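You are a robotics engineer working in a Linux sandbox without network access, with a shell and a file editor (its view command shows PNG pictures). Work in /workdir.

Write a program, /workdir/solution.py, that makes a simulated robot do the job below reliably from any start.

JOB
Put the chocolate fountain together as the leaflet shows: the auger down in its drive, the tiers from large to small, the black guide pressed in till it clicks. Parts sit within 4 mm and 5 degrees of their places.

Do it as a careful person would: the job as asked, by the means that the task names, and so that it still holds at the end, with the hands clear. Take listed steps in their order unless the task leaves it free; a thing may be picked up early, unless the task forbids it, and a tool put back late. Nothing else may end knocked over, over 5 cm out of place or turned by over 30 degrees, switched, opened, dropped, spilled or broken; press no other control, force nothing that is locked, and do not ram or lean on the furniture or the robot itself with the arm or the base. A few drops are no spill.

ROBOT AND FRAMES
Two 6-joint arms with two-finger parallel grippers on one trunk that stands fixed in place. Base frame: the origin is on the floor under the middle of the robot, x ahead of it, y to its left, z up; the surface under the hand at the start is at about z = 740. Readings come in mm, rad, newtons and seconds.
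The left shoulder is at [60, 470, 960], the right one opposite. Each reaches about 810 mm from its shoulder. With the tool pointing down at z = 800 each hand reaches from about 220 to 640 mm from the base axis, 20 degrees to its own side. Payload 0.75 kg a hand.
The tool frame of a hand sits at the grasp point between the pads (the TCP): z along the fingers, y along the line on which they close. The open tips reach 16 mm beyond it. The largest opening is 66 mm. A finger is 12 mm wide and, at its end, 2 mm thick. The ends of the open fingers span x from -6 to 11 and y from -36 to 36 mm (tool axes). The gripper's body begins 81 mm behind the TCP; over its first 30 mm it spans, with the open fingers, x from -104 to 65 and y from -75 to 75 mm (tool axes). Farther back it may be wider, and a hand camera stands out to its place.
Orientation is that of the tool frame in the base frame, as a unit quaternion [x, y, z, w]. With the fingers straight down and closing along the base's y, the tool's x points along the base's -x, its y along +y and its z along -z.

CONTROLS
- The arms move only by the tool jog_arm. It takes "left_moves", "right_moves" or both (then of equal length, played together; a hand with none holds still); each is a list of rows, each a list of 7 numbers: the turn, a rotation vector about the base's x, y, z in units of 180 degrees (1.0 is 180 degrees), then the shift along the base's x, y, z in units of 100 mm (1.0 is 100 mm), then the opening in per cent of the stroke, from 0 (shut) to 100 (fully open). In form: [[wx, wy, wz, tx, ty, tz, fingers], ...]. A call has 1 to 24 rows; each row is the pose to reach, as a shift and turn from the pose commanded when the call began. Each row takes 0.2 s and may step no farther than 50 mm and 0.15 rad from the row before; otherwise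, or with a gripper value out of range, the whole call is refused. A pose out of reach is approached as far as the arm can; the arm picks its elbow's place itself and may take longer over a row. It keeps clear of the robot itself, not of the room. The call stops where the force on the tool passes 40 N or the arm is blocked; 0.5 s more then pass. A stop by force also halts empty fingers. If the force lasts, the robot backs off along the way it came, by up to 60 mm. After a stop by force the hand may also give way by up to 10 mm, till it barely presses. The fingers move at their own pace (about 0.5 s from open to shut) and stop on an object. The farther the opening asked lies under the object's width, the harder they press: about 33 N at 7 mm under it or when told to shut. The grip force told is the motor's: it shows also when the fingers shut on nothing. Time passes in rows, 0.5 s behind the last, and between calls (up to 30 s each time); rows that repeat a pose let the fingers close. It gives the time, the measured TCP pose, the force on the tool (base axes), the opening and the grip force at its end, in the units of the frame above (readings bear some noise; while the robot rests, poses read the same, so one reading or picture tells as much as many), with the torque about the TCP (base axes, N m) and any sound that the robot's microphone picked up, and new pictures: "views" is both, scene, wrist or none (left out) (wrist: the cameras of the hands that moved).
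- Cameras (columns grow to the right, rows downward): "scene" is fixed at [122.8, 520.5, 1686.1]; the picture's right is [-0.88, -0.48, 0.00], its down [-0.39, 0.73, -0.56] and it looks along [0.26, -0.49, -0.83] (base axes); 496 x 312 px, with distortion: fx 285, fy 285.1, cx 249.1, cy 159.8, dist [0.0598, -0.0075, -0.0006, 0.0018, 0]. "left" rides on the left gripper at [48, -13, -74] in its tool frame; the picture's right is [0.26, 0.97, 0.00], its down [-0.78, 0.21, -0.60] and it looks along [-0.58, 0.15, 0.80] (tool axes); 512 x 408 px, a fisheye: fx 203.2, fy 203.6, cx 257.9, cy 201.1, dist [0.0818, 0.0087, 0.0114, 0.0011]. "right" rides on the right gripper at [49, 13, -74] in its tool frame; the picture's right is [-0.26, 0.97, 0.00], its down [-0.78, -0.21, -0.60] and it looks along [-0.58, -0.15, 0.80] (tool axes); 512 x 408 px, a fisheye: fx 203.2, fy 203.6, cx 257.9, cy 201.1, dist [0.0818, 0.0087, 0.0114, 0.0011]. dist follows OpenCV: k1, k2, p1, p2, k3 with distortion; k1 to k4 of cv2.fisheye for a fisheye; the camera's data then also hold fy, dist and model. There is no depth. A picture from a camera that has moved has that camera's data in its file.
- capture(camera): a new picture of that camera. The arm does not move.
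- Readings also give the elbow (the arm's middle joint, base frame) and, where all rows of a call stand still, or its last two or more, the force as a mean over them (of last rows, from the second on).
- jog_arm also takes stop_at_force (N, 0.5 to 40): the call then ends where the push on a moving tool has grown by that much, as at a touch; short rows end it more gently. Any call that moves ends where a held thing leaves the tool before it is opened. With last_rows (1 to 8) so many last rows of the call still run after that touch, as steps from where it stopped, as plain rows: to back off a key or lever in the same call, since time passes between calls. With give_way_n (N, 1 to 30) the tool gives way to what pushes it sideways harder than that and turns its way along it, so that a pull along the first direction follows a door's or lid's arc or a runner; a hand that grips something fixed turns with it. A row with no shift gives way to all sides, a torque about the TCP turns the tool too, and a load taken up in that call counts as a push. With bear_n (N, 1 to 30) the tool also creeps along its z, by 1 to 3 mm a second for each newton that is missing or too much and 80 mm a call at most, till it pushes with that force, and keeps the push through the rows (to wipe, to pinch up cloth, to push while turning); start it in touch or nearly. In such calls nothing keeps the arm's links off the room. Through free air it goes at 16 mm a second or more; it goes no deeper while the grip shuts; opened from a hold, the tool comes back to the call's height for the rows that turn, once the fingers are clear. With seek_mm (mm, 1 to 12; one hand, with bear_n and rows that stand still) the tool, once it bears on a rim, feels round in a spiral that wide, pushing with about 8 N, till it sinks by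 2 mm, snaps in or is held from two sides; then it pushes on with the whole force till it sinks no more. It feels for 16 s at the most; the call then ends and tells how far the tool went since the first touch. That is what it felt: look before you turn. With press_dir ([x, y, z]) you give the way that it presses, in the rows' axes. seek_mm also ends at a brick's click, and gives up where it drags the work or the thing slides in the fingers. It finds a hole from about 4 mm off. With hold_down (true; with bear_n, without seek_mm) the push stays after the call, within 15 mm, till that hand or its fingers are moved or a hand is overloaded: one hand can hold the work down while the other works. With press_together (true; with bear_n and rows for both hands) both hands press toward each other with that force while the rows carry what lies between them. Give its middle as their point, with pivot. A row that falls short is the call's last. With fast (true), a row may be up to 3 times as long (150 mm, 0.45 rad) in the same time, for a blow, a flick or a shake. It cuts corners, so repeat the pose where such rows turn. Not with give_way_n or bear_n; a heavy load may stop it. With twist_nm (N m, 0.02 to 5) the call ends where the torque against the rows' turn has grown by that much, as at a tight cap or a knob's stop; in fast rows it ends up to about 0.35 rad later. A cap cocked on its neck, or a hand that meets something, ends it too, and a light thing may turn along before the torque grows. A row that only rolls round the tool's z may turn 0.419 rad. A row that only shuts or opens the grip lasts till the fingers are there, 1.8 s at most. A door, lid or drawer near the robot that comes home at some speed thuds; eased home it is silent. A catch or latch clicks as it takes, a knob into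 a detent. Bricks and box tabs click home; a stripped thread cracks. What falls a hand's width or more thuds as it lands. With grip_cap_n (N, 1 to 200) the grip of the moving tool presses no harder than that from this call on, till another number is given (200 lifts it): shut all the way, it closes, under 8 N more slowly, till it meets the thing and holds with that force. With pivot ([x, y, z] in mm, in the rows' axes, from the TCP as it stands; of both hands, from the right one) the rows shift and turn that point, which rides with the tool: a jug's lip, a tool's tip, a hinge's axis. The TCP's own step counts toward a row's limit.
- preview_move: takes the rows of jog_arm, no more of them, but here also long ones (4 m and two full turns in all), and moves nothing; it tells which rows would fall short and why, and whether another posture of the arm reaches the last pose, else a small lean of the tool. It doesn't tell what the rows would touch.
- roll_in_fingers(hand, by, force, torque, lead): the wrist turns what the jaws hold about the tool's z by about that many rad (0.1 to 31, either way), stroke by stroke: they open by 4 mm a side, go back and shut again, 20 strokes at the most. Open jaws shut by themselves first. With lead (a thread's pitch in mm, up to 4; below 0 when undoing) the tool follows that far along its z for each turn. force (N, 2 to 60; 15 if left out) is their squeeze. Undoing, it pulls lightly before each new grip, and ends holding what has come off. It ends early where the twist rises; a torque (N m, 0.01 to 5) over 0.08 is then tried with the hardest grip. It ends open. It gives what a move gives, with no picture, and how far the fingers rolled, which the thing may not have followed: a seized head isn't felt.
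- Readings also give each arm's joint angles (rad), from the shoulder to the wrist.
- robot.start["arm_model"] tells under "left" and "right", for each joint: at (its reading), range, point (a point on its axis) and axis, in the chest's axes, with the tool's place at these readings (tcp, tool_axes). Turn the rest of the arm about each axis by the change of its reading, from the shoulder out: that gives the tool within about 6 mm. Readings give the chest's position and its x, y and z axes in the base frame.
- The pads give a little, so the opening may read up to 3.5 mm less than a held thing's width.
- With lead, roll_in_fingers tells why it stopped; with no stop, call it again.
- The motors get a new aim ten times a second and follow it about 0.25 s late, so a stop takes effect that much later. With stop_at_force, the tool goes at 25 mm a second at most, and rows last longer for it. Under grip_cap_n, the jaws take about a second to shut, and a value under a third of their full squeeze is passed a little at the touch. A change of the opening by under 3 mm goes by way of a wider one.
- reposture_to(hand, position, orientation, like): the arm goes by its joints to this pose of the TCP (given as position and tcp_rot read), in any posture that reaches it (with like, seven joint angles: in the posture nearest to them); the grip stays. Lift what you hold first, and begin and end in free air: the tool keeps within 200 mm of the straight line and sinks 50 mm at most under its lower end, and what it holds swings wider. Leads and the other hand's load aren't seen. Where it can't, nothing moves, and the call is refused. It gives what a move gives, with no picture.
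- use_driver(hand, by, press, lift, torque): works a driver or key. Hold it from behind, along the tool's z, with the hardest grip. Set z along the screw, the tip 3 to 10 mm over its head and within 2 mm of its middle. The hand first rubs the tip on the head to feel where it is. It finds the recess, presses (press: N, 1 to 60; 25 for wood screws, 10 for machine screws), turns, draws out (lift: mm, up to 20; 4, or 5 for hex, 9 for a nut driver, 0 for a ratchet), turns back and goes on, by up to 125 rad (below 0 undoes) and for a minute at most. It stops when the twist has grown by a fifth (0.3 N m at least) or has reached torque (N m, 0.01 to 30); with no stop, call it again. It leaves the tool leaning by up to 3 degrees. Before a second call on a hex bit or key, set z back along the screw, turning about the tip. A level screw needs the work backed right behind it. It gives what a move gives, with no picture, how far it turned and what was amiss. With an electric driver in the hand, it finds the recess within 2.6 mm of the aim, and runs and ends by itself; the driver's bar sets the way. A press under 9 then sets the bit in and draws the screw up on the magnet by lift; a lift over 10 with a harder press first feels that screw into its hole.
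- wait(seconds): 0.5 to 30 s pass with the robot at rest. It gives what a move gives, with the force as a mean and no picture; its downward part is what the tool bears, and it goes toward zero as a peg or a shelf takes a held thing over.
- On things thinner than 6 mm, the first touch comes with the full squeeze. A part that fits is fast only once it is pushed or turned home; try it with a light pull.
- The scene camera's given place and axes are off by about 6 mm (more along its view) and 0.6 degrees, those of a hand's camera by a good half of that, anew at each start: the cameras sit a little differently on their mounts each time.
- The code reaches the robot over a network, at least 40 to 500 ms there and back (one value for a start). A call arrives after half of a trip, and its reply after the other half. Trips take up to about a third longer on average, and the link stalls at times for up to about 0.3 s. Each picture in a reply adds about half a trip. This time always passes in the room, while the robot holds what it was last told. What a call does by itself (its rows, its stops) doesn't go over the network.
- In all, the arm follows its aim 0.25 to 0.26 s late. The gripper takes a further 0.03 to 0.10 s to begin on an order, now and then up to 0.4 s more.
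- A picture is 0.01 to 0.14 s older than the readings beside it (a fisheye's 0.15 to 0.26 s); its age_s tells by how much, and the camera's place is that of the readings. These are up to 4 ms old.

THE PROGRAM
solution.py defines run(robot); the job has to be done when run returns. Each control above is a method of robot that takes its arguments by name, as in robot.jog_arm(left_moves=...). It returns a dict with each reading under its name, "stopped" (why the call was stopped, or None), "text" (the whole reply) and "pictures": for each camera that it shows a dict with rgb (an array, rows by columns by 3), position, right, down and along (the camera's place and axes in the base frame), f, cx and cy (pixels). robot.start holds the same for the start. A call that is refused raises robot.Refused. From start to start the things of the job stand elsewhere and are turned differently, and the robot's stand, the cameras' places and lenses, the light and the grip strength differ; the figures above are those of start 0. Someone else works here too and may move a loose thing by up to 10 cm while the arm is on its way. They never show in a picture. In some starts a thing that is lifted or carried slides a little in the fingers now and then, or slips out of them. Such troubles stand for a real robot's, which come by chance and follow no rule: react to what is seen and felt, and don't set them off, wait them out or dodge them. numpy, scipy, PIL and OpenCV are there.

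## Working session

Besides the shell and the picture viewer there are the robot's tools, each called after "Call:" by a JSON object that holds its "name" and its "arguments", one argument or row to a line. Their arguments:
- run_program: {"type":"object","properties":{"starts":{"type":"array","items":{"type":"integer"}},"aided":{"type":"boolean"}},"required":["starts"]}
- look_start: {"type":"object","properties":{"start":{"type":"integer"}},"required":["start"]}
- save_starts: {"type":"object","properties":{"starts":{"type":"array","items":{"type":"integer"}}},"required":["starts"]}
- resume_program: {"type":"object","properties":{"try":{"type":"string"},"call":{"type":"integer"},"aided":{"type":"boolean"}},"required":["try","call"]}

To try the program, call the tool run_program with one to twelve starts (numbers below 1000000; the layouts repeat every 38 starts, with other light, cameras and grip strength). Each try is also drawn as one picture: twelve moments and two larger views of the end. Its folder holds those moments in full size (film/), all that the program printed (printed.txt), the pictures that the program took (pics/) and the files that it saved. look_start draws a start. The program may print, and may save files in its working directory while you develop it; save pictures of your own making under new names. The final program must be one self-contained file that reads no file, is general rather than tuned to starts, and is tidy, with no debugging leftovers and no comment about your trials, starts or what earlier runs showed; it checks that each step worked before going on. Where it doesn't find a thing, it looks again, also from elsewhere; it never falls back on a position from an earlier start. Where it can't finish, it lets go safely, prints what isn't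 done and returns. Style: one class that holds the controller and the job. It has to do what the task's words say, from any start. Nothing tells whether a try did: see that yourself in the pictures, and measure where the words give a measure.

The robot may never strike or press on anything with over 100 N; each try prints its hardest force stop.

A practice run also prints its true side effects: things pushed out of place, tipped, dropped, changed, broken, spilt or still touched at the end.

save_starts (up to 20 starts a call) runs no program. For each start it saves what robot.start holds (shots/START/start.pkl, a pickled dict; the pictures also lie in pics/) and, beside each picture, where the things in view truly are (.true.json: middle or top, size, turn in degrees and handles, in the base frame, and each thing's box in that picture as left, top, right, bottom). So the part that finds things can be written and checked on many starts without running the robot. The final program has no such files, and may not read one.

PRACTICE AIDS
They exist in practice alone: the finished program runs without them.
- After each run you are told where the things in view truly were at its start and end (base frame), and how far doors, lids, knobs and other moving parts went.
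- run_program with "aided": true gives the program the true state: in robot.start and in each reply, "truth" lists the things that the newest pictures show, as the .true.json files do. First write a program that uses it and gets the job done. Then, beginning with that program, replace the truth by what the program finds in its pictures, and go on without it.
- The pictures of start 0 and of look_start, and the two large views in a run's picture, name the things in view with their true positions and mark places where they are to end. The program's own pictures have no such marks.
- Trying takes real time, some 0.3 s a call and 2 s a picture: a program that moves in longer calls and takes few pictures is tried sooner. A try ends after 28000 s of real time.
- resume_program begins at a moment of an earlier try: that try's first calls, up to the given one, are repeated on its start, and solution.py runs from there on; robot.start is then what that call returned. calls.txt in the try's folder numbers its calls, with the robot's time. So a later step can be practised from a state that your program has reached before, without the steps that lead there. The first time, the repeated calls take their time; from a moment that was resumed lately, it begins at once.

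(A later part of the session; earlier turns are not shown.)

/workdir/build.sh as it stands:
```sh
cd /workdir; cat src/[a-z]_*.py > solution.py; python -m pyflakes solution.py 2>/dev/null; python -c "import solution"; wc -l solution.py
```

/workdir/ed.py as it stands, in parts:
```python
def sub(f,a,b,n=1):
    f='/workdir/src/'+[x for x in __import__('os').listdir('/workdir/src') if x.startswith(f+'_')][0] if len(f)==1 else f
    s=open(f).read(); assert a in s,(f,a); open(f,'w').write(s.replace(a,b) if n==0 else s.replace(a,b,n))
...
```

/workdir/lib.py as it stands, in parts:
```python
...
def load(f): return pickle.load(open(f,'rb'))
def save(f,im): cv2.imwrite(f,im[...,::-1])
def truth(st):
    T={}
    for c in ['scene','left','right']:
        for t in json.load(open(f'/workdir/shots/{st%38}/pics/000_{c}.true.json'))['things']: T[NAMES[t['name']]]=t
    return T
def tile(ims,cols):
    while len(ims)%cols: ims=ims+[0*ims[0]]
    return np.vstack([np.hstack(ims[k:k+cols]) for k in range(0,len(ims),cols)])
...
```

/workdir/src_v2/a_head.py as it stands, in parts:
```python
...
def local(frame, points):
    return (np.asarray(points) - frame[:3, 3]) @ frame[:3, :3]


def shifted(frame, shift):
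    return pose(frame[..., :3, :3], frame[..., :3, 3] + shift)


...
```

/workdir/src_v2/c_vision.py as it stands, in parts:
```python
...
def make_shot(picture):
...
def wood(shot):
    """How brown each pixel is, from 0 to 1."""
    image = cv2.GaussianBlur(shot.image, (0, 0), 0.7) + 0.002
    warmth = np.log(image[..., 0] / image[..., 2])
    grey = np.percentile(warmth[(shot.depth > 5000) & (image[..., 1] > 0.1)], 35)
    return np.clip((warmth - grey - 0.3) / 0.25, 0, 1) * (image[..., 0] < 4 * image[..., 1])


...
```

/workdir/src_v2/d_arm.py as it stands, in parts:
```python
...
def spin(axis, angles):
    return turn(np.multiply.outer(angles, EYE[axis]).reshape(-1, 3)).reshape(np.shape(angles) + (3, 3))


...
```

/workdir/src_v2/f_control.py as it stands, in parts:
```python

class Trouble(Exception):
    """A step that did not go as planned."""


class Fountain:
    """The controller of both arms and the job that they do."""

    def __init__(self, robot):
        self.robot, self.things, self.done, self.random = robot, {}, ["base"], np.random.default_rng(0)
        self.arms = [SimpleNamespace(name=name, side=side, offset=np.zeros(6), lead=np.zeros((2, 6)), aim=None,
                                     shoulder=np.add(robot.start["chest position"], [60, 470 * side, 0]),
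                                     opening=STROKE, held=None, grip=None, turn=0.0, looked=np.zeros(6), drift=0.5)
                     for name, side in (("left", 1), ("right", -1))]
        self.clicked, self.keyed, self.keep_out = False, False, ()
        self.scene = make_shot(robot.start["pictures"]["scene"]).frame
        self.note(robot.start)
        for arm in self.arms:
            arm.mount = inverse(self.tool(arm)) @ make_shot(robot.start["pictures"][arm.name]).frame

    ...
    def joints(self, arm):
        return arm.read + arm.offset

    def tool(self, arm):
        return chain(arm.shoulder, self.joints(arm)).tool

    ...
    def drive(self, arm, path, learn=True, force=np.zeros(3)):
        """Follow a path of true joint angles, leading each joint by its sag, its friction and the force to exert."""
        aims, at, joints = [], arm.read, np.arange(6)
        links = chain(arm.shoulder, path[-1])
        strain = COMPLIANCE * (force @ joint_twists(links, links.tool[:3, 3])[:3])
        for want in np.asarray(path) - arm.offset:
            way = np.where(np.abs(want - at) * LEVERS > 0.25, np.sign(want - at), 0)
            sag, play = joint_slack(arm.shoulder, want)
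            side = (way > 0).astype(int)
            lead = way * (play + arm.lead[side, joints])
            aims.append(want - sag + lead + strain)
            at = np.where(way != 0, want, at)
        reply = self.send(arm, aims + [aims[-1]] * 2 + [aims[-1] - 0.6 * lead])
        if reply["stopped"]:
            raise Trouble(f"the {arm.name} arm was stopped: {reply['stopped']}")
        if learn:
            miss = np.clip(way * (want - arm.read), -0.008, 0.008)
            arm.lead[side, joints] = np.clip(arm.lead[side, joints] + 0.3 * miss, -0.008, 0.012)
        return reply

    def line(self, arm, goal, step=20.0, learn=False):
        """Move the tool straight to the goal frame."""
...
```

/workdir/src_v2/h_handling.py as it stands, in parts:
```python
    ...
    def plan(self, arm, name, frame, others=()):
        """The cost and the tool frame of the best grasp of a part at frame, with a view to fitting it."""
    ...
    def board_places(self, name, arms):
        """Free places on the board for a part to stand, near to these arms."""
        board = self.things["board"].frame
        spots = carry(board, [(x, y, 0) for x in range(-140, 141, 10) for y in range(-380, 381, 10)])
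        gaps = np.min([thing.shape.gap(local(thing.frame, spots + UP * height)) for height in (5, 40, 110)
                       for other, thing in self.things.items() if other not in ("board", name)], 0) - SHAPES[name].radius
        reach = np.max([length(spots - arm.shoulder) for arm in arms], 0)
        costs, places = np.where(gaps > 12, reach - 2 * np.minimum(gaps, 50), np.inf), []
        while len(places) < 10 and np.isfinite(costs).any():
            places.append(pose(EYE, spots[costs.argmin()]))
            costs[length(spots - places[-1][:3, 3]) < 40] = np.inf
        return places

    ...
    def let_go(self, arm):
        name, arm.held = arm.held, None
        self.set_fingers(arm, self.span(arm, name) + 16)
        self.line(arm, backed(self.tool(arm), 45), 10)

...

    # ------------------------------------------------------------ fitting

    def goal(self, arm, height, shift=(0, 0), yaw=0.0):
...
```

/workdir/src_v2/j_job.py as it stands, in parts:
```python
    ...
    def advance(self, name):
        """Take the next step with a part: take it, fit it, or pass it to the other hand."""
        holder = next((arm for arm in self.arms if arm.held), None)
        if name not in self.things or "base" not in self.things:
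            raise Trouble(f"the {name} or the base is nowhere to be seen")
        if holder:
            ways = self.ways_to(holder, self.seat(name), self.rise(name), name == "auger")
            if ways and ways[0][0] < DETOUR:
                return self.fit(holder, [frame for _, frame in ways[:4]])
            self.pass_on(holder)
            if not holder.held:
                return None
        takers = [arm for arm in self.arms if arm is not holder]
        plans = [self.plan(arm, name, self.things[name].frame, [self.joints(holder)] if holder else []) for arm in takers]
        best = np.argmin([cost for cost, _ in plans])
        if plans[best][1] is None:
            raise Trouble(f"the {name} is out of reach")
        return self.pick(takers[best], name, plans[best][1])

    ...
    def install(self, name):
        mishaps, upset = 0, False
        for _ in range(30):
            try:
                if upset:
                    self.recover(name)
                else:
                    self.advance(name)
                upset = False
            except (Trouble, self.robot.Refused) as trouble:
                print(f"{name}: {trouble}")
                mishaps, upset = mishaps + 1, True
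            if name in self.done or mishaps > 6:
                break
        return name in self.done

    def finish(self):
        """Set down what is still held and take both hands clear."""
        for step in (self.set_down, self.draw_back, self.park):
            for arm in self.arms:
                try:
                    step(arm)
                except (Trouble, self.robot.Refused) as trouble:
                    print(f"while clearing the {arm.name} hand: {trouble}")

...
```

```bash
cd /workdir && cat dev.py devsol.py ed.py mock.py; head -30 lib.py
```

```text
from lib import *
import traceback
LOG=open('log.txt','a') if '/runs/' in os.getcwd() else None
def log(*a):
    if LOG: print(*a,file=LOG,flush=True)
class Counted:
    def __init__(s,robot): s.r=robot; s.n=0; s.start=robot.start; s.Refused=robot.Refused; s.last=robot.start; s.truth={}
    def __getattr__(s,k):
        def call(**kw):
            s.n+=1; o=getattr(s.r,k)(**kw); s.last=o
            if o.get('truth'): s.truth.update({NAMES[t['name']]:t for t in (o['truth']['things'] if isinstance(o['truth'],dict) else o['truth'])})
            extra={a:b for a,b in o.items() if a not in('text','pictures','truth','stopped','t','taken','stops so far') and not a.startswith(('left_','right_','chest','stopped')) and 'joints allow' not in a}
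            if extra or o.get('stopped'): log('  [%d %s t=%s]'%(s.n,k,o.get('t')),o.get('stopped'),str(extra)[:300])
            return o
        return call
def traced(name,show):
    def f(s,*a,**k):
        log(f'{name} #{s.robot.n} ',show(s,*a,**k)); return getattr(Fountain,name)(s,*a,**k)
    return f
class Dev(Fountain):
    n=0
    def __init__(s,robot,state=None):
        if state is None: super().__init__(Counted(robot))
        else:
            d=load(state); s.robot=Counted(robot); s.robot.n=d['n']; s.__dict__.update(d['rest']); s.things=thaw(d['things'],False); s.note(s.robot.r.wait(seconds=.5)); s.robot.n+=1
    def mark(s,tag):
        pickle.dump(dict(n=s.robot.n,rest={k:v for k,v in s.__dict__.items() if k not in('robot','things')},things=freeze(s.things)),open(f'state_{tag}.pkl','wb')); log('mark',tag,s.robot.n)
    def keep(s,shots,tag='',before=None):
        pickle.dump(dict(tag=tag,shots=[bare(x) for x in shots],things=freeze(s.things),arms=s.arms,before=before,truth=dict(s.robot.truth)),open('look%03d.pkl'%s.n,'wb')); s.n+=1
    def measure(s,shots,doubts,*a,**k):
        snap=dict(things=freeze(s.things),arms=copy.deepcopy(s.arms),args=(doubts,a,k))
        before={n:s.things[n].frame if all(x.held!=n for x in s.arms) else [s.tool(x)@x.grip for x in s.arms if x.held==n][0] for n in doubts}
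        r=super().measure(shots,doubts,*a,**k); s.keep(shots,list(doubts),snap)
        if doubts: log('  look',s.n-1,*[f"{n} {s.things[n].support:.2f}/{s.things[n].count} d{twist_between(before[n],s.things[n].frame)[:3]} tilt{np.degrees(s.things[n].frame[:2,2])}" for n in list(doubts)[:2]])
        return r
    pick=traced('pick',lambda s,arm,name,tool:f"{name} {arm.name} pitch {np.degrees(np.arccos(-tool[2,2])):.0f} az {np.degrees(np.arctan2(tool[1,2],tool[0,2])):.0f} at {s.things[name].frame[:3,3]}")
    pass_on=traced('pass_on',lambda s,arm:arm.name)
    fit=traced('fit',lambda s,arm,ways:f"{arm.held} {arm.name} width {arm.width}")
    thread=traced('thread',lambda s,arm,gate:gate)
    let_go=traced('let_go',lambda s,arm:f"{arm.held} {arm.width}")
    def drive(s,arm,path,learn=True,*a,**k):
        r=super().drive(arm,path,learn,*a,**k)
        if arm.held and not learn and length(s.miss(arm)[:2])<15: log('    ->',len(path),s.miss(arm),'F',arm.force,'w',arm.width)
        return r
    def watch(s,arm,points,*a,**k):
        ok=super().watch(arm,points,*a,**k); log('  watch',ok,(s.tool(arm)@arm.mount)[:3,3]-points.mean(0)); return ok
    def look_round(s,*a):
        shots=super().look_round(*a); s.nsurvey=getattr(s,'nsurvey',0)+1
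        pickle.dump(dict(shots=[bare(x) for x in shots],arms=s.arms,things=freeze(s.things),done=s.done,scene=s.scene,truth=dict(s.robot.truth)),open(f'survey{s.nsurvey}.pkl','wb')); return shots
    def survey(s):
        super().survey(); T={n:true_frame(n,t) for n,t in (s.robot.truth or truth(start_number())).items() if n in SHAPES}
        log('SURVEY',s.nsurvey,'keyed',s.keyed,'yaw %.1f'%(57*twist_between(T['base'],s.things['base'].frame)[5]) if 'base' in s.things else '','missing',[n for n in SHAPES if n not in s.things],*[f"{n[:4]} {length(t.frame[:3,3]-T[n][:3,3]):.0f}:{t.support:.2f}" for n,t in s.things.items() if n in T])
    def advance(s,name):
        try: return super().advance(name)
        except Trouble as e: log('TROUBLE',name,e); raise
    def inspect(s,name):
        ok=super().inspect(name); M=inverse(s.seat(name))@s.things[name].seen; log('  INSPECT',name,name in s.done,M[:3,3],'tilt %.1f sup %.2f/%d'%(np.degrees(np.arccos(min(1,M[2,2]))),s.things[name].support,s.things[name].count)); return ok
    def recover(s,name):
        log('recover',name,s.robot.n)
        try: return super().recover(name)
        except Trouble as e: log('TROUBLE',name,'(recover)',e); raise
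    def install(s,name):
        try: ok=super().install(name)
        except BaseException as e: log(traceback.format_exc()); log('TROUBLE',name,'CRASH',repr(e)); print('CRASH',name,repr(e)); ok=False
        if not ok: log('TROUBLE',name,'FAILED'); s.mark('fail'); return ok
        t=s.robot.truth.get(name,{}); log('SEATED',name,{k:t.get(k) for k in('centre','tilt','foot_top_z','yaw')})
        s.mark(name); log('wall',round(time.time()-T0),'cpu',round(time.process_time())); return ok
T0=time.time()
import sys; sys.path.insert(0,'/workdir')
from dev import *
def run(robot):
    Dev(robot).run()
def sub(f,a,b,n=1):
    f='/workdir/src/'+[x for x in __import__('os').listdir('/workdir/src') if x.startswith(f+'_')][0] if len(f)==1 else f
    s=open(f).read(); assert a in s,(f,a); open(f,'w').write(s.replace(a,b) if n==0 else s.replace(a,b,n))
def between(f,a,b,new):
    f='/workdir/src/'+[x for x in __import__('os').listdir('/workdir/src') if x.startswith(f+'_')][0] if len(f)==1 else f
    s=open(f).read(); i=s.index(a); j=s.index(b,i+1) if b else len(s); open(f,'w').write(s[:i]+new+s[j:])
from lib import *
import sys
class Stub:
    Refused=KeyError
    def __init__(s,S): s.start=S
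    def wait(s,**k): return None
class Mock(Fountain):
    def note(s,r): return super().note(r) if r else r
    def drive(s,arm,path,learn=True,force=None):
        arm.read=np.array(path[-1]); arm.width=arm.width if arm.opening==0 else arm.opening
        if force is not None: s.clicked=True
    def set_fingers(s,arm,o,**k): arm.opening=min(o,STROKE); arm.width=arm.opening or max(s.span(arm,s.cur)-1.3,2)
    def photograph(s,*a): return []
    def measure(s,*a,**k):
        for t in s.things.values(): t.support=.8
        for a in s.arms:
            if a.held: s.things[a.held].frame=s.tool(a)@a.grip
    def survey(s): pass
    def spot(s,*a): pass
    def follow(s,arm,*a): s.measure()
    def begin(s): pass
    def install(s,n): s.cur=n; r=super().install(n); s.out.append('|' if r else 'FAIL '+n); return r
    def pick(s,arm,name,tool): s.cur=name; s.out.append(name[:2]+arm.name[0].upper()); return super().pick(arm,name,tool)
    def watch(s,*a,**k):
        ok=super().watch(*a,**k)
        if not ok: s.out.append('nowatch')
        return ok
def mock(st,noise=5,seed=0,cls=Mock,edit=None):
    f=cls(Stub(load(f'/workdir/shots/{st}/start.pkl'))); f.out=[]; r=np.random.default_rng(st+100*seed); d=np.r_[r.normal(size=2)*noise,0]
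    f.things={n:body(SHAPES[n],shifted(true_frame(n,t),d)) for n,t in truth(st).items() if n in SHAPES}
    for a in f.arms: a.read=joints_for(a.shoulder,pose(attitude(0,.2),(340,a.side*160,1090)))
    if edit: edit(f)
    import io,contextlib; b=io.StringIO(); t0=time.time()
    with contextlib.redirect_stdout(b): f.run()
    print(st,*f.out,sorted(set(b.getvalue().split('\n')[:-2])) or '',round(time.time()-t0),flush=True); return f
if __name__=='__main__':
    for st in eval(sys.argv[1]): mock(st,seed=int(sys.argv[2]) if len(sys.argv)>2 else 0)
# dev: load all src parts into one namespace
import glob as _g, pickle, json
_src=''.join(open(_f).read() for _f in sorted(_g.glob('/workdir/src/[a-z]_*.py')))
import linecache as _lc; _lc.cache['<src>']=(len(_src),None,_src.splitlines(True),'<src>')
exec(compile(_src,'<src>','exec'))
np.set_printoptions(linewidth=200,suppress=True,precision=1)
NAMES={'fountain base':'base','fountain basin':'basin','fountain column':'column','fountain auger':'auger','large tier':'large','middle tier':'middle','small tier':'small','fountain crown':'crown','auger guide':'guide','walnut serving board':'board','auger holder':'holder','fountain leaflet':'leaflet'}
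def load(f): return pickle.load(open(f,'rb'))
def save(f,im): cv2.imwrite(f,im[...,::-1])
def truth(st):
    T={}
    for c in ['scene','left','right']:
        for t in json.load(open(f'/workdir/shots/{st%38}/pics/000_{c}.true.json'))['things']: T[NAMES[t['name']]]=t
    return T
def tile(ims,cols):
    while len(ims)%cols: ims=ims+[0*ims[0]]
    return np.vstack([np.hstack(ims[k:k+cols]) for k in range(0,len(ims),cols)])
def dark_mask(shot):
    g=cv2.GaussianBlur(shot.rgb.max(2),(0,0),1.5)<62
    g=cv2.morphologyEx(g.astype(np.uint8),cv2.MORPH_OPEN,np.ones((7,7),np.uint8))
    n,lab=cv2.connectedComponents(g); keep=set(lab[330:].ravel()); keep.discard(0)
    shot.depth*=cv2.dilate(np.isin(lab,list(keep)).astype(np.uint8),np.ones((7,7),np.uint8))==0
def overlay(shot,bodies,size=600,focus=None,pad=15,gamma=0.7,box=None,spacing=4,flip=True):
    cols=[(0,255,0),(255,0,255),(0,255,255),(255,255,0),(255,80,0),(0,100,255)]
    U=[project(shot,visible_edges(shot,b.frame,b,bodies,spacing)[0]) if getattr(b,'only',None) in (None,shot) else np.zeros((0,2)) for b in bodies]
    if box is not None: c,half=np.array(box[:2]),box[2]
    elif focus is None or not sum(len(U[i]) for i in focus): c,half=np.array(shot.rgb.shape[1::-1])/2,shot.rgb.shape[1]/2
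    else: uv=np.vstack([U[i] for i in focus]); c=(uv.min(0)+uv.max(0))/2; half=(uv.max(0)-uv.min(0)).max()/2+pad
    s=size/(2*half)*(-1 if flip and shot.fisheye else 1); A=np.array([[s,0,size/2-s*c[0]],[0,s,size/2-s*c[1]]])
    im=cv2.warpAffine((255*(shot.rgb/255.)**gamma).astype(np.uint8),A,(size,size),flags=cv2.INTER_CUBIC)
```

```bash
cd /workdir && awk 'length>120 {print FILENAME": "FNR": "length": "$0}' src/*.py; grep -n "Trouble" src/*.py | wc -l; python - <<'E'
from lib import *
print(sorted({round(truth(s)['board']['centre'][2],1) if 'centre' in truth(s)['board'] else str(truth(s)['board'])[:200] for s in range(38)}))
print([ (s,np.round(load(f'shots/{s}/start.pkl')['chest position'],0).tolist()) for s in range(0,38,5)])
E
ls runs | tail -20; ls runs/032* | head -30
```

```text
src/c_vision.py: 239: 125:     return SimpleNamespace(**{**vars(shot), "image": cv2.merge([cv2.GaussianBlur(0.2 + 0.3 * wood(shot), (0, 0), 0.8)] * 3)})
src/c_vision.py: 265: 121:     sides = [cv2.remap(change, columns + k * np.cos(angle), rows + k * np.sin(angle), cv2.INTER_LINEAR) for k in (-1, 1)]
src/h_handling.py: 69: 121:                        for other, thing in self.things.items() if other not in ("board", name)], 0) - SHAPES[name].radius
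src/h_handling.py: 83: 121:         eyes, rotations = middle - distance[:, None] * sight[..., 2], sight @ spin(1, self.random.uniform(0, 0.3, count))
src/j_job.py: 17: 122:         plans = [self.plan(arm, name, self.things[name].frame, [self.joints(holder)] if holder else []) for arm in takers]
17
[747.0]
[(0, [-0.0, -0.0, 960.0]), (5, [0.0, 0.0, 960.0]), (10, [-0.0, 0.0, 960.0]), (15, [-0.0, -0.0, 960.0]), (20, [0.0, -0.0, 960.0]), (25, [0.0, -0.0, 960.0]), (30, [0.0, 0.0, 960.0]), (35, [-0.0, 0.0, 960.0])]
030_start61
030_start62
031_start33
031_start34
031_start45
031_start7
031_start71
031_start72
032_start109
032_start110
032_start121
032_start148
032_start159
032_start186
032_start224
032_start262
032_start34
032_start63
032_start7
032_start83
runs/032_start109:
calls.txt
film
film.png
log.txt
look000.pkl
look001.pkl
look002.pkl
look003.pkl
look004.pkl
look005.pkl
look006.pkl
look007.pkl
look008.pkl
look009.pkl
look010.pkl
look011.pkl
look012.pkl
look013.pkl
look014.pkl
look015.pkl
look016.pkl
look017.pkl
look018.pkl
look019.pkl
look020.pkl
look021.pkl
look022.pkl
look023.pkl
look024.pkl
```

```bash
cd /workdir && python - <<'E'
from ed import *
sub('f','''class Trouble(Exception):
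    """A step that did not go as planned."""


''','')
sub('f','''    """The controller of both arms and the job that they do."""
''','''    """The controller of both arms and the job that they do. A step that does not work raises RuntimeError."""
''')
sub('f','''        self.clicked, self.keyed, self.keep_out = False, False, ()
''','''        self.clicked, self.keyed, self.keep_out = False, False, ()
        self.troubles = RuntimeError, ValueError, LookupError, robot.Refused
''')
sub('j','except (Trouble, self.robot.Refused) as trouble','except self.troubles as trouble',0)
for f in 'fghj': sub(f,'raise Trouble(','raise RuntimeError(',0)
sub('c','''    return SimpleNamespace(**{**vars(shot), "image": cv2.merge([cv2.GaussianBlur(0.2 + 0.3 * wood(shot), (0, 0), 0.8)] * 3)})
''','''    grey = cv2.GaussianBlur(0.2 + 0.3 * wood(shot), (0, 0), 0.8)
    return SimpleNamespace(**{**vars(shot), "image": cv2.merge([grey] * 3)})
''')
sub('c','''    sides = [cv2.remap(change, columns + k * np.cos(angle), rows + k * np.sin(angle), cv2.INTER_LINEAR) for k in (-1, 1)]
''','''    dx, dy = np.cos(angle), np.sin(angle)
    sides = [cv2.remap(change, columns + k * dx, rows + k * dy, cv2.INTER_LINEAR) for k in (-1, 1)]
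''')
sub('h','''        gaps = np.min([thing.shape.gap(local(thing.frame, spots + UP * height)) for height in (5, 40, 110)
                       for other, thing in self.things.items() if other not in ("board", name)], 0) - SHAPES[name].radius
''','''        others = [thing for other, thing in self.things.items() if other not in ("board", name)]
        gaps = np.min([thing.shape.gap(local(thing.frame, spots + UP * height))
                       for thing in others for height in (5, 40, 110)], 0) - SHAPES[name].radius
''')
sub('h','''        eyes, rotations = middle - distance[:, None] * sight[..., 2], sight @ spin(1, self.random.uniform(0, 0.3, count))
''','''        eyes = middle - distance[:, None] * sight[..., 2]
        rotations = sight @ spin(1, self.random.uniform(0, 0.3, count))
''')
sub('j','''        takers = [arm for arm in self.arms if arm is not holder]
        plans = [self.plan(arm, name, self.things[name].frame, [self.joints(holder)] if holder else []) for arm in takers]
''','''        takers, others = [arm for arm in self.arms if arm is not holder], [self.joints(holder)] if holder else []
        plans = [self.plan(arm, name, self.things[name].frame, others) for arm in takers]
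''')
sub('h','''    # ------------------------------------------------------------ fitting
''','''    def lay_off(self, arm):
        """Lower a part that is still held straight down till something bears it, and let go."""
        while arm.held:
            goal = shifted(self.tool(arm), -10 * UP)
            self.line(arm, goal, 4)
            if self.tool(arm)[2, 3] > goal[2, 3] + 6 or goal[2, 3] < BOARD_TOP + 10:
                self.let_go(arm)

    # ------------------------------------------------------------ fitting
''')
sub('j','(self.set_down, self.draw_back, self.park)','(self.set_down, self.lay_off, self.draw_back, self.park)')
sub('/workdir/dev.py','import traceback\n','import traceback\nTrouble=RuntimeError\n')
E
awk 'length>120 {print FILENAME": "FNR": "length": "$0}' src/*.py; grep -n "Trouble" src/*.py; sh build.sh; (python mock.py "[0,1,2]" & python mock.py "[3,4,13]"; wait)
```

```text
1526 solution.py
0 baL | coR | auR auL | laR laL | miL | smL | crL | guL |  12
3 baL | coL | auR auL | laR laL | miL | smL | crL | guR guL |  14
4 baL | coR | auR | laR laL | miL | smL | crL | guR guL |  8
1 baL | coR coL | auR auL | laR laL | miL | smL | crL | guL |  16
2 baL | coR | auR | laR | miL | smL | crL | guL |  4
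13 baL | coL | auR auL | laR laL | miL | smL | crL | guL |  12
```

```bash
cd /workdir && cp solution.py v2_solution.py
```

```text
(no output)
```

Call:
{"name": "run_program", "arguments": {
  "starts": [304,305,306,307,308,309,310,311,312,313,314,315]
}}

```text
start 304: the program ran to its end; ended at 929 s after 502 calls; force stops 0; side effects: none; picture: runs/033_start304/film.png
truly, at the start (base frame, mm): fountain base middle [554.0, 87.0, 802.0], turned -89.0 degrees; fountain basin middle [559.0, 366.0, 773.0], turned 155.0 degrees; fountain column middle [656.0, -197.0, 846.0], turned -173.0 degrees; fountain auger middle [557.0, -228.0, 861.0], turned -89.0 degrees; large tier middle [398.0, -258.0, 775.0], turned 96.0 degrees; middle tier middle [349.0, 81.0, 772.0], turned -112.0 degrees; small tier middle [341.0, -101.0, 771.0], turned 159.0 degrees; fountain crown middle [355.0, 387.0, 768.0], turned 10.0 degrees; auger guide middle [372.0, 297.0, 771.0], turned -134.0 degrees; auger holder middle [557.0, -228.0, 776.0], turned -89.0 degrees; walnut serving board middle [474.0, 85.0, 747.0], turned -89.0 degrees
truly, at the end (base frame, mm): fountain base middle [554.0, 87.0, 802.0], turned -89.0 degrees; fountain basin middle [560.0, 87.0, 848.0], turned 143.0 degrees; fountain column middle [560.0, 86.0, 924.0], turned 179.0 degrees; large tier middle [560.0, 86.0, 903.0], turned 157.0 degrees; middle tier middle [560.0, 86.0, 945.0], turned -82.0 degrees; small tier middle [560.0, 86.0, 984.0], turned -178.0 degrees; fountain crown middle [560.0, 86.0, 1019.0], turned 64.0 degrees; auger guide middle [562.0, 83.0, 1031.0], turned -59.0 degrees; auger holder middle [557.0, -228.0, 776.0], turned -89.0 degrees
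The fountain is assembled and its guide has clicked.

start 305: the program ran to its end; ended at 962 s after 522 calls; force stops 0; side effects: none; picture: runs/033_start305/film.png
truly, at the start (base frame, mm): fountain base middle [510.0, 182.0, 802.0], turned 2.0 degrees; fountain basin middle [553.0, 395.0, 773.0], turned 83.0 degrees; fountain column middle [631.0, -247.0, 846.0], turned -31.0 degrees; fountain auger middle [546.0, -212.0, 861.0], turned -89.0 degrees; large tier middle [403.0, -247.0, 775.0], turned 166.0 degrees; middle tier middle [348.0, -61.0, 772.0], turned 79.0 degrees; small tier middle [359.0, 230.0, 771.0], turned -89.0 degrees; fountain crown middle [296.0, 410.0, 768.0], turned -47.0 degrees; auger guide middle [389.0, 65.0, 771.0], turned 150.0 degrees; auger holder middle [546.0, -212.0, 776.0], turned -89.0 degrees; walnut serving board middle [466.0, 102.0, 747.0], turned -89.0 degrees
truly, at the end (base frame, mm): fountain base middle [510.0, 182.0, 802.0], turned 2.0 degrees; fountain basin middle [511.0, 187.0, 848.0], turned 66.0 degrees; fountain column middle [511.0, 187.0, 924.0], turned 67.0 degrees; large tier middle [512.0, 187.0, 903.0], turned -103.0 degrees; middle tier middle [511.0, 187.0, 945.0], turned 102.0 degrees; small tier middle [511.0, 187.0, 984.0], turned -110.0 degrees; fountain crown middle [511.0, 187.0, 1019.0], turned -128.0 degrees; auger guide middle [508.0, 189.0, 1031.0], turned 159.0 degrees
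The fountain is assembled and its guide has clicked.

start 306: the program ran to its end; ended at 1069 s after 495 calls; force stops 0; side effects: none; picture: runs/033_start306/film.png
truly, at the start (base frame, mm): fountain base middle [553.0, 39.0, 802.0], turned -135.0 degrees; fountain basin middle [580.0, 388.0, 773.0], turned -13.0 degrees; fountain column middle [577.0, -132.0, 846.0], turned -54.0 degrees; fountain auger middle [548.0, -211.0, 861.0], turned -90.0 degrees; large tier middle [371.0, -200.0, 775.0], turned 47.0 degrees; middle tier middle [347.0, -18.0, 772.0], turned -169.0 degrees; small tier middle [356.0, 216.0, 771.0], turned -164.0 degrees; fountain crown middle [319.0, 400.0, 768.0], turned 144.0 degrees; auger guide middle [429.0, 306.0, 771.0], turned -169.0 degrees; auger holder middle [548.0, -211.0, 776.0], turned -90.0 degrees; walnut serving board middle [472.0, 104.0, 747.0], turned -90.0 degrees
truly, at the end (base frame, mm): fountain base middle [553.0, 39.0, 802.0], turned -135.0 degrees; fountain basin middle [557.0, 36.0, 848.0], turned -69.0 degrees; fountain column middle [557.0, 36.0, 924.0], turned -16.0 degrees; large tier middle [558.0, 36.0, 903.0], turned 122.0 degrees; middle tier middle [557.0, 36.0, 945.0], turned -154.0 degrees; small tier middle [557.0, 36.0, 984.0], turned 129.0 degrees; fountain crown middle [557.0, 36.0, 1019.0], turned -157.0 degrees; auger guide middle [556.0, 32.0, 1031.0], turned -111.0 degrees
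The fountain is assembled and its guide has clicked.

start 307: the program ran to its end; ended at 1075 s after 529 calls; force stops 0; side effects: none; picture: runs/033_start307/film.png
truly, at the start (base frame, mm): fountain base middle [541.0, 130.0, 802.0], turned -77.0 degrees; fountain basin middle [568.0, 373.0, 773.0], turned -16.0 degrees; fountain column middle [516.0, -92.0, 846.0], turned -178.0 degrees; fountain auger middle [548.0, -210.0, 861.0], turned -90.0 degrees; large tier middle [352.0, -266.0, 775.0], turned -35.0 degrees; middle tier middle [341.0, -25.0, 772.0], turned 88.0 degrees; small tier middle [376.0, 301.0, 771.0], turned 118.0 degrees; fountain crown middle [375.0, 419.0, 768.0], turned -89.0 degrees; auger guide middle [558.0, -8.0, 771.0], turned 59.0 degrees; auger holder middle [548.0, -210.0, 776.0], turned -90.0 degrees; walnut serving board middle [470.0, 104.0, 747.0], turned -90.0 degrees
truly, at the end (base frame, mm): fountain base middle [541.0, 130.0, 802.0], turned -77.0 degrees; fountain basin middle [546.0, 131.0, 848.0], turned -38.0 degrees; fountain column middle [547.0, 131.0, 924.0], turned -136.0 degrees; large tier middle [547.0, 131.0, 903.0], turned -120.0 degrees; middle tier middle [547.0, 131.0, 945.0], turned 100.0 degrees; small tier middle [547.0, 131.0, 984.0], turned 57.0 degrees; fountain crown middle [547.0, 131.0, 1019.0], turned -56.0 degrees; auger guide middle [544.0, 133.0, 1031.0], turned 137.0 degrees
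The fountain is assembled and its guide has clicked.

start 308: the program ran to its end; ended at 972 s after 529 calls; force stops 0; side effects: none; picture: runs/033_start308/film.png
truly, at the start (base frame, mm): fountain base middle [518.0, 103.0, 802.0], turned -90.0 degrees; fountain basin middle [489.0, 417.0, 773.0], turned -139.0 degrees; fountain column middle [608.0, -53.0, 846.0], turned 167.0 degrees; fountain auger middle [510.0, -212.0, 861.0], turned -90.0 degrees; large tier middle [353.0, -225.0, 775.0], turned 169.0 degrees; middle tier middle [359.0, -64.0, 772.0], turned 2.0 degrees; small tier middle [339.0, 96.0, 771.0], turned -83.0 degrees; fountain crown middle [292.0, 436.0, 768.0], turned 74.0 degrees; auger guide middle [543.0, -13.0, 771.0], turned -18.0 degrees; walnut serving board middle [438.0, 104.0, 747.0], turned -90.0 degrees; auger holder middle [510.0, -212.0, 776.0], turned -90.0 degrees
truly, at the end (base frame, mm): fountain base middle [518.0, 103.0, 802.0], turned -90.0 degrees; fountain basin middle [523.0, 103.0, 848.0], turned -157.0 degrees; fountain column middle [524.0, 103.0, 924.0], turned -174.0 degrees; large tier middle [524.0, 103.0, 903.0], turned -5.0 degrees; middle tier middle [524.0, 103.0, 945.0], turned 16.0 degrees; small tier middle [523.0, 103.0, 984.0], turned -143.0 degrees; fountain crown middle [524.0, 103.0, 1019.0], turned -20.0 degrees; auger guide middle [526.0, 105.0, 1031.0], turned 51.0 degrees; auger holder middle [510.0, -212.0, 776.0], turned -90.0 degrees
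The fountain is assembled and its guide has clicked.

start 309: the program ran to its end; ended at 1023 s after 496 calls; force stops 0; side effects: none; picture: runs/033_start309/film.png
truly, at the start (base frame, mm): fountain base middle [533.0, 43.0, 802.0], turned 145.0 degrees; fountain basin middle [528.0, 342.0, 773.0], turned 91.0 degrees; fountain column middle [582.0, -157.0, 846.0], turned -138.0 degrees; fountain auger middle [498.0, -205.0, 861.0], turned -90.0 degrees; large tier middle [353.0, -205.0, 775.0], turned -90.0 degrees; middle tier middle [323.0, 3.0, 772.0], turned -166.0 degrees; small tier middle [300.0, 249.0, 771.0], turned -18.0 degrees; fountain crown middle [318.0, 133.0, 768.0], turned 49.0 degrees; auger guide middle [523.0, 196.0, 771.0], turned -41.0 degrees; auger holder middle [498.0, -205.0, 776.0], turned -90.0 degrees; walnut serving board middle [423.0, 110.0, 747.0], turned -90.0 degrees
truly, at the end (base frame, mm): fountain base middle [533.0, 42.0, 802.0], turned 145.0 degrees; fountain basin middle [530.0, 38.0, 848.0], turned 81.0 degrees; fountain column middle [530.0, 38.0, 924.0], turned -84.0 degrees; large tier middle [530.0, 37.0, 903.0], turned -126.0 degrees; middle tier middle [530.0, 38.0, 945.0], turned 157.0 degrees; small tier middle [530.0, 38.0, 984.0], turned 44.0 degrees; fountain crown middle [530.0, 38.0, 1019.0], turned 112.0 degrees; auger guide middle [534.0, 37.0, 1031.0], turned -6.0 degrees; auger holder middle [498.0, -205.0, 776.0], turned -90.0 degrees
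large: the right arm was stopped: stopped in row 10 (right hand): the held thing left the tool; the commanded pose is now the measured one
The fountain is assembled and its guide has clicked.

start 310: the program ran to its end; ended at 829 s after 479 calls; force stops 0; side effects: none; picture: runs/033_start310/film.png
truly, at the start (base frame, mm): fountain base middle [548.0, 21.0, 802.0], turned -90.0 degrees; fountain basin middle [570.0, 229.0, 773.0], turned -82.0 degrees; fountain column middle [495.0, -109.0, 846.0], turned 171.0 degrees; fountain auger middle [542.0, -294.0, 861.0], turned -90.0 degrees; large tier middle [374.0, -328.0, 775.0], turned -32.0 degrees; middle tier middle [373.0, -81.0, 772.0], turned -1.0 degrees; small tier middle [348.0, 72.0, 771.0], turned 32.0 degrees; fountain crown middle [319.0, 217.0, 768.0], turned -112.0 degrees; auger guide middle [515.0, -212.0, 771.0], turned -62.0 degrees; walnut serving board middle [469.0, 21.0, 747.0], turned -90.0 degrees; auger holder middle [542.0, -294.0, 776.0], turned -90.0 degrees
truly, at the end (base frame, mm): fountain base middle [548.0, 21.0, 802.0], turned -90.0 degrees; fountain basin middle [554.0, 21.0, 848.0], turned -110.0 degrees; fountain column middle [554.0, 20.0, 924.0], turned 178.0 degrees; large tier middle [554.0, 20.0, 903.0], turned 57.0 degrees; middle tier middle [555.0, 20.0, 945.0], turned -40.0 degrees; small tier middle [554.0, 20.0, 984.0], turned 84.0 degrees; fountain crown middle [554.0, 20.0, 1019.0], turned -29.0 degrees; auger guide middle [558.0, 19.0, 1031.0], turned -8.0 degrees; auger holder middle [542.0, -294.0, 776.0], turned -90.0 degrees
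The fountain is assembled and its guide has clicked.

start 311: the program ran to its end; ended at 993 s after 528 calls; force stops 0; side effects: none; picture: runs/033_start311/film.png
truly, at the start (base frame, mm): fountain base middle [541.0, 44.0, 802.0], turned -91.0 degrees; fountain basin middle [522.0, 357.0, 773.0], turned 71.0 degrees; fountain column middle [720.0, -135.0, 818.0], turned -114.0 degrees; fountain auger middle [532.0, -271.0, 861.0], turned -91.0 degrees; large tier middle [385.0, -349.0, 775.0], turned -88.0 degrees; middle tier middle [354.0, -76.0, 772.0], turned 155.0 degrees; small tier middle [358.0, 176.0, 771.0], turned -91.0 degrees; fountain crown middle [305.0, 320.0, 768.0], turned -91.0 degrees; auger guide middle [427.0, 78.0, 771.0], turned -94.0 degrees; walnut serving board middle [461.0, 45.0, 747.0], turned -91.0 degrees; auger holder middle [532.0, -271.0, 776.0], turned -91.0 degrees
truly, at the end (base frame, mm): fountain base middle [541.0, 44.0, 802.0], turned -91.0 degrees; fountain basin middle [547.0, 43.0, 848.0], turned 63.0 degrees; fountain column middle [547.0, 44.0, 924.0], turned -120.0 degrees; large tier middle [548.0, 44.0, 903.0], turned -141.0 degrees; middle tier middle [547.0, 43.0, 945.0], turned 162.0 degrees; small tier middle [547.0, 44.0, 984.0], turned -38.0 degrees; fountain crown middle [547.0, 43.0, 1019.0], turned -24.0 degrees; auger guide middle [546.0, 40.0, 1031.0], turned -117.0 degrees; auger holder middle [532.0, -271.0, 776.0], turned -91.0 degrees
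The fountain is assembled and its guide has clicked.

start 312: the program ran to its end; ended at 888 s after 461 calls; force stops 0; side effects: none; picture: runs/033_start312/film.png
truly, at the start (base frame, mm): fountain base middle [516.0, 69.0, 802.0], turned 4.0 degrees; fountain basin middle [543.0, 312.0, 773.0], turned -11.0 degrees; fountain column middle [316.0, 53.0, 846.0], turned 81.0 degrees; fountain auger middle [574.0, -237.0, 861.0], turned -87.0 degrees; large tier middle [438.0, -272.0, 775.0], turned 72.0 degrees; middle tier middle [369.0, -83.0, 772.0], turned 92.0 degrees; small tier middle [331.0, 169.0, 771.0], turned -85.0 degrees; fountain crown middle [352.0, 401.0, 768.0], turned 55.0 degrees; auger guide middle [336.0, 250.0, 771.0], turned -166.0 degrees; walnut serving board middle [483.0, 73.0, 747.0], turned -87.0 degrees; auger holder middle [574.0, -238.0, 776.0], turned -87.0 degrees
truly, at the end (base frame, mm): fountain base middle [516.0, 69.0, 802.0], turned 4.0 degrees; fountain basin middle [516.0, 74.0, 848.0], turned -24.0 degrees; fountain column middle [516.0, 74.0, 924.0], turned 60.0 degrees; large tier middle [516.0, 74.0, 903.0], turned 36.0 degrees; middle tier middle [517.0, 74.0, 945.0], turned 108.0 degrees; small tier middle [516.0, 73.0, 984.0], turned -167.0 degrees; fountain crown middle [517.0, 74.0, 1019.0], turned -35.0 degrees; auger guide middle [514.0, 77.0, 1031.0], turned 126.0 degrees
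The fountain is assembled and its guide has clicked.

start 313: the program ran to its end; ended at 850 s after 433 calls; force stops 0; side effects: none; picture: runs/033_start313/film.png
truly, at the start (base frame, mm): fountain base middle [551.0, 10.0, 802.0], turned -90.0 degrees; fountain basin middle [561.0, 250.0, 773.0], turned 147.0 degrees; fountain column middle [636.0, -136.0, 846.0], turned 131.0 degrees; fountain auger middle [547.0, -305.0, 861.0], turned -90.0 degrees; large tier middle [362.0, -357.0, 775.0], turned -101.0 degrees; middle tier middle [388.0, -99.0, 772.0], turned -102.0 degrees; small tier middle [336.0, 207.0, 771.0], turned -21.0 degrees; fountain crown middle [333.0, 314.0, 768.0], turned -125.0 degrees; auger guide middle [410.0, 66.0, 771.0], turned 101.0 degrees; walnut serving board middle [471.0, 10.0, 747.0], turned -90.0 degrees; auger holder middle [547.0, -305.0, 776.0], turned -90.0 degrees
truly, at the end (base frame, mm): fountain base middle [551.0, 10.0, 802.0], turned -90.0 degrees; fountain basin middle [557.0, 10.0, 848.0], turned 114.0 degrees; fountain column middle [557.0, 11.0, 924.0], turned 153.0 degrees; large tier middle [557.0, 10.0, 903.0], turned -5.0 degrees; middle tier middle [557.0, 11.0, 945.0], turned -140.0 degrees; small tier middle [557.0, 11.0, 984.0], turned -117.0 degrees; fountain crown middle [557.0, 11.0, 1019.0], turned -50.0 degrees; auger guide middle [558.0, 14.0, 1031.0], turned 72.0 degrees; auger holder middle [547.0, -305.0, 776.0], turned -90.0 degrees
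The fountain is assembled and its guide has clicked.

start 314: the program ran to its end; ended at 973 s after 471 calls; force stops 0; side effects: none; picture: runs/033_start314/film.png
truly, at the start (base frame, mm): fountain base middle [567.0, 23.0, 802.0], turned -105.0 degrees; fountain basin middle [548.0, 391.0, 773.0], turned 98.0 degrees; fountain column middle [643.0, -177.0, 846.0], turned 40.0 degrees; fountain auger middle [540.0, -216.0, 861.0], turned -91.0 degrees; large tier middle [356.0, -202.0, 775.0], turned -91.0 degrees; middle tier middle [393.0, -50.0, 772.0], turned -91.0 degrees; small tier middle [454.0, 201.0, 771.0], turned 125.0 degrees; fountain crown middle [370.0, 411.0, 768.0], turned -30.0 degrees; auger guide middle [331.0, 131.0, 771.0], turned -171.0 degrees; walnut serving board middle [471.0, 101.0, 747.0], turned -91.0 degrees; auger holder middle [540.0, -216.0, 776.0], turned -91.0 degrees
truly, at the end (base frame, mm): fountain base middle [567.0, 23.0, 802.0], turned -105.0 degrees; fountain basin middle [572.0, 21.0, 848.0], turned 96.0 degrees; fountain column middle [573.0, 21.0, 924.0], turned 27.0 degrees; large tier middle [573.0, 21.0, 903.0], turned -148.0 degrees; middle tier middle [573.0, 21.0, 945.0], turned -90.0 degrees; small tier middle [572.0, 21.0, 984.0], turned 164.0 degrees; fountain crown middle [573.0, 21.0, 1019.0], turned 23.0 degrees; auger guide middle [572.0, 17.0, 1031.0], turned -101.0 degrees
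The fountain is assembled and its guide has clicked.

start 315: the program ran to its end; ended at 1014 s after 471 calls; force stops 0; side effects: none; picture: runs/033_start315/film.png
truly, at the start (base frame, mm): fountain base middle [512.0, -30.0, 802.0], turned 62.0 degrees; fountain basin middle [493.0, 248.0, 773.0], turned -6.0 degrees; fountain column middle [354.0, -193.0, 846.0], turned 174.0 degrees; fountain auger middle [490.0, -294.0, 861.0], turned -91.0 degrees; large tier middle [347.0, -360.0, 775.0], turned -66.0 degrees; middle tier middle [314.0, -39.0, 772.0], turned 169.0 degrees; small tier middle [290.0, 161.0, 771.0], turned -34.0 degrees; fountain crown middle [301.0, 337.0, 768.0], turned -33.0 degrees; auger guide middle [363.0, 61.0, 771.0], turned 40.0 degrees; walnut serving board middle [420.0, 22.0, 747.0], turned -91.0 degrees; auger holder middle [490.0, -294.0, 776.0], turned -91.0 degrees
truly, at the end (base frame, mm): fountain base middle [512.0, -30.0, 802.0], turned 62.0 degrees; fountain basin middle [508.0, -28.0, 848.0], turned 0.0 degrees; fountain column middle [508.0, -28.0, 924.0], turned -153.0 degrees; large tier middle [509.0, -28.0, 903.0], turned 14.0 degrees; middle tier middle [508.0, -28.0, 945.0], turned 159.0 degrees; small tier middle [508.0, -28.0, 984.0], turned 16.0 degrees; fountain crown middle [508.0, -28.0, 1019.0], turned 39.0 degrees; auger guide middle [511.0, -25.0, 1031.0], turned 44.0 degrees; auger holder middle [490.0, -294.0, 776.0], turned -91.0 degrees
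small: the small is not where it was expected
The fountain is assembled and its guide has clicked.
```

```bash
cd /workdir && ls runs/033_start304 runs/033_start304/film && ls runs/033_start304/pics | tail -5 && cat sheet.py && tail -5 runs/033_start304/calls.txt && cmp solution.py v2_solution.py && echo same
```

```text
runs/033_start304:
calls.txt
film
film.png
pics
printed.txt
solution.py

runs/033_start304/film:
00_0s.png
01_25s.png
02_69s.png
03_107s.png
04_157s.png
05_230s.png
06_289s.png
07_402s.png
08_553s.png
09_687s.png
10_803s.png
11_929s.png
545_right.png
550_left.json
550_left.png
551_right.json
551_right.png
from lib import *
import sys,glob
run=sorted(glob.glob(f'/workdir/runs/{sys.argv[1]}*'))[0]; ims=[]; size=int(sys.argv[3]) if len(sys.argv)>3 else 400
for k in eval(sys.argv[2]):
    d=load(f'{run}/look{k:03d}.pkl'); B=thaw(d['things']); names=list(B)
    for s in d['shots']:
        im=overlay(revive(s),list(B.values()),size,focus=[names.index(n) for n in d['tag'][:1]] or None,pad=30,spacing=6); cv2.putText(im,f"{k} {s.arm and s.arm.name}",(4,16),0,.55,(255,0,0),2); ims.append(im)
save('/workdir/v/a.png',tile(ims,min(len(ims),1600//size)))
498 916.2 s capture
499 916.5 s capture
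500 922.1 s jog_arm
501 925.4 s jog_arm
502 928.6 s jog_arm
same
```

View /workdir/runs/033_start311/film.png

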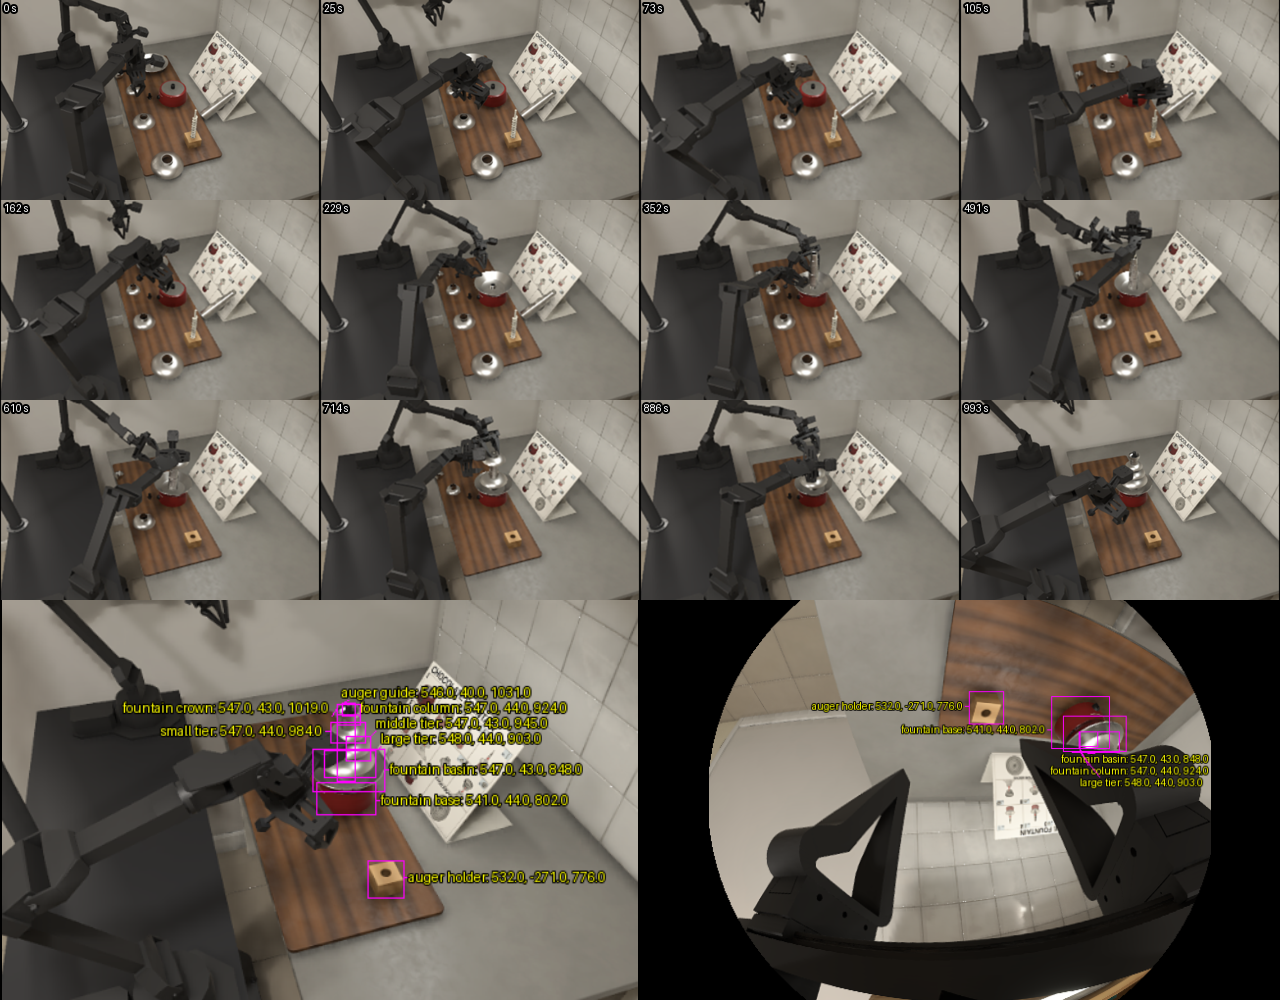

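```bash
cd /workdir && cat > tops.py <<'E'
# close-ups of the top of the fountain in the last hand pictures of unaided runs
from lib import *
import sys,glob,re
ims=[]
for run in sorted(glob.glob(f'/workdir/runs/{sys.argv[1]}_*')):
    best=None
    for f in sorted(glob.glob(run+'/pics/*_left.png')+glob.glob(run+'/pics/*_right.png'),key=lambda f:int(f.split('/')[-1].split('_')[0]))[-2:]:
        d=json.load(open(f[:-4]+'.json')); d=d.get('camera',d) if isinstance(d.get('camera'),dict) else d
        d['rgb']=cv2.imread(f)[...,::-1]; s=make_shot(d)
        im=cv2.resize((255*(s.rgb/255.)**.75).astype(np.uint8)[::-1,::-1][70:330,126:386],(266,266),interpolation=cv2.INTER_CUBIC).copy()
        cv2.putText(im,run.split('start')[-1],(4,16),0,.55,(255,0,0),2); ims.append(im)
save('/workdir/v/a.png',tile(ims,6))
E
python tops.py 033; cat runs/033_start304/pics/551_right.json | head -c 900
```

```text
{"position": [434.1, -19.7, 1121.9], "right": [0.0759, 0.6447, 0.7607], "down": [0.3027, -0.7418, 0.5985], "along": [0.9501, 0.1848, -0.2515], "f": 203.2, "cx": 257.9, "cy": 201.1, "fy": 203.6, "dist": [0.0818, 0.0087, 0.0114, 0.0011], "model": "fisheye", "age_s": 0.236}
```

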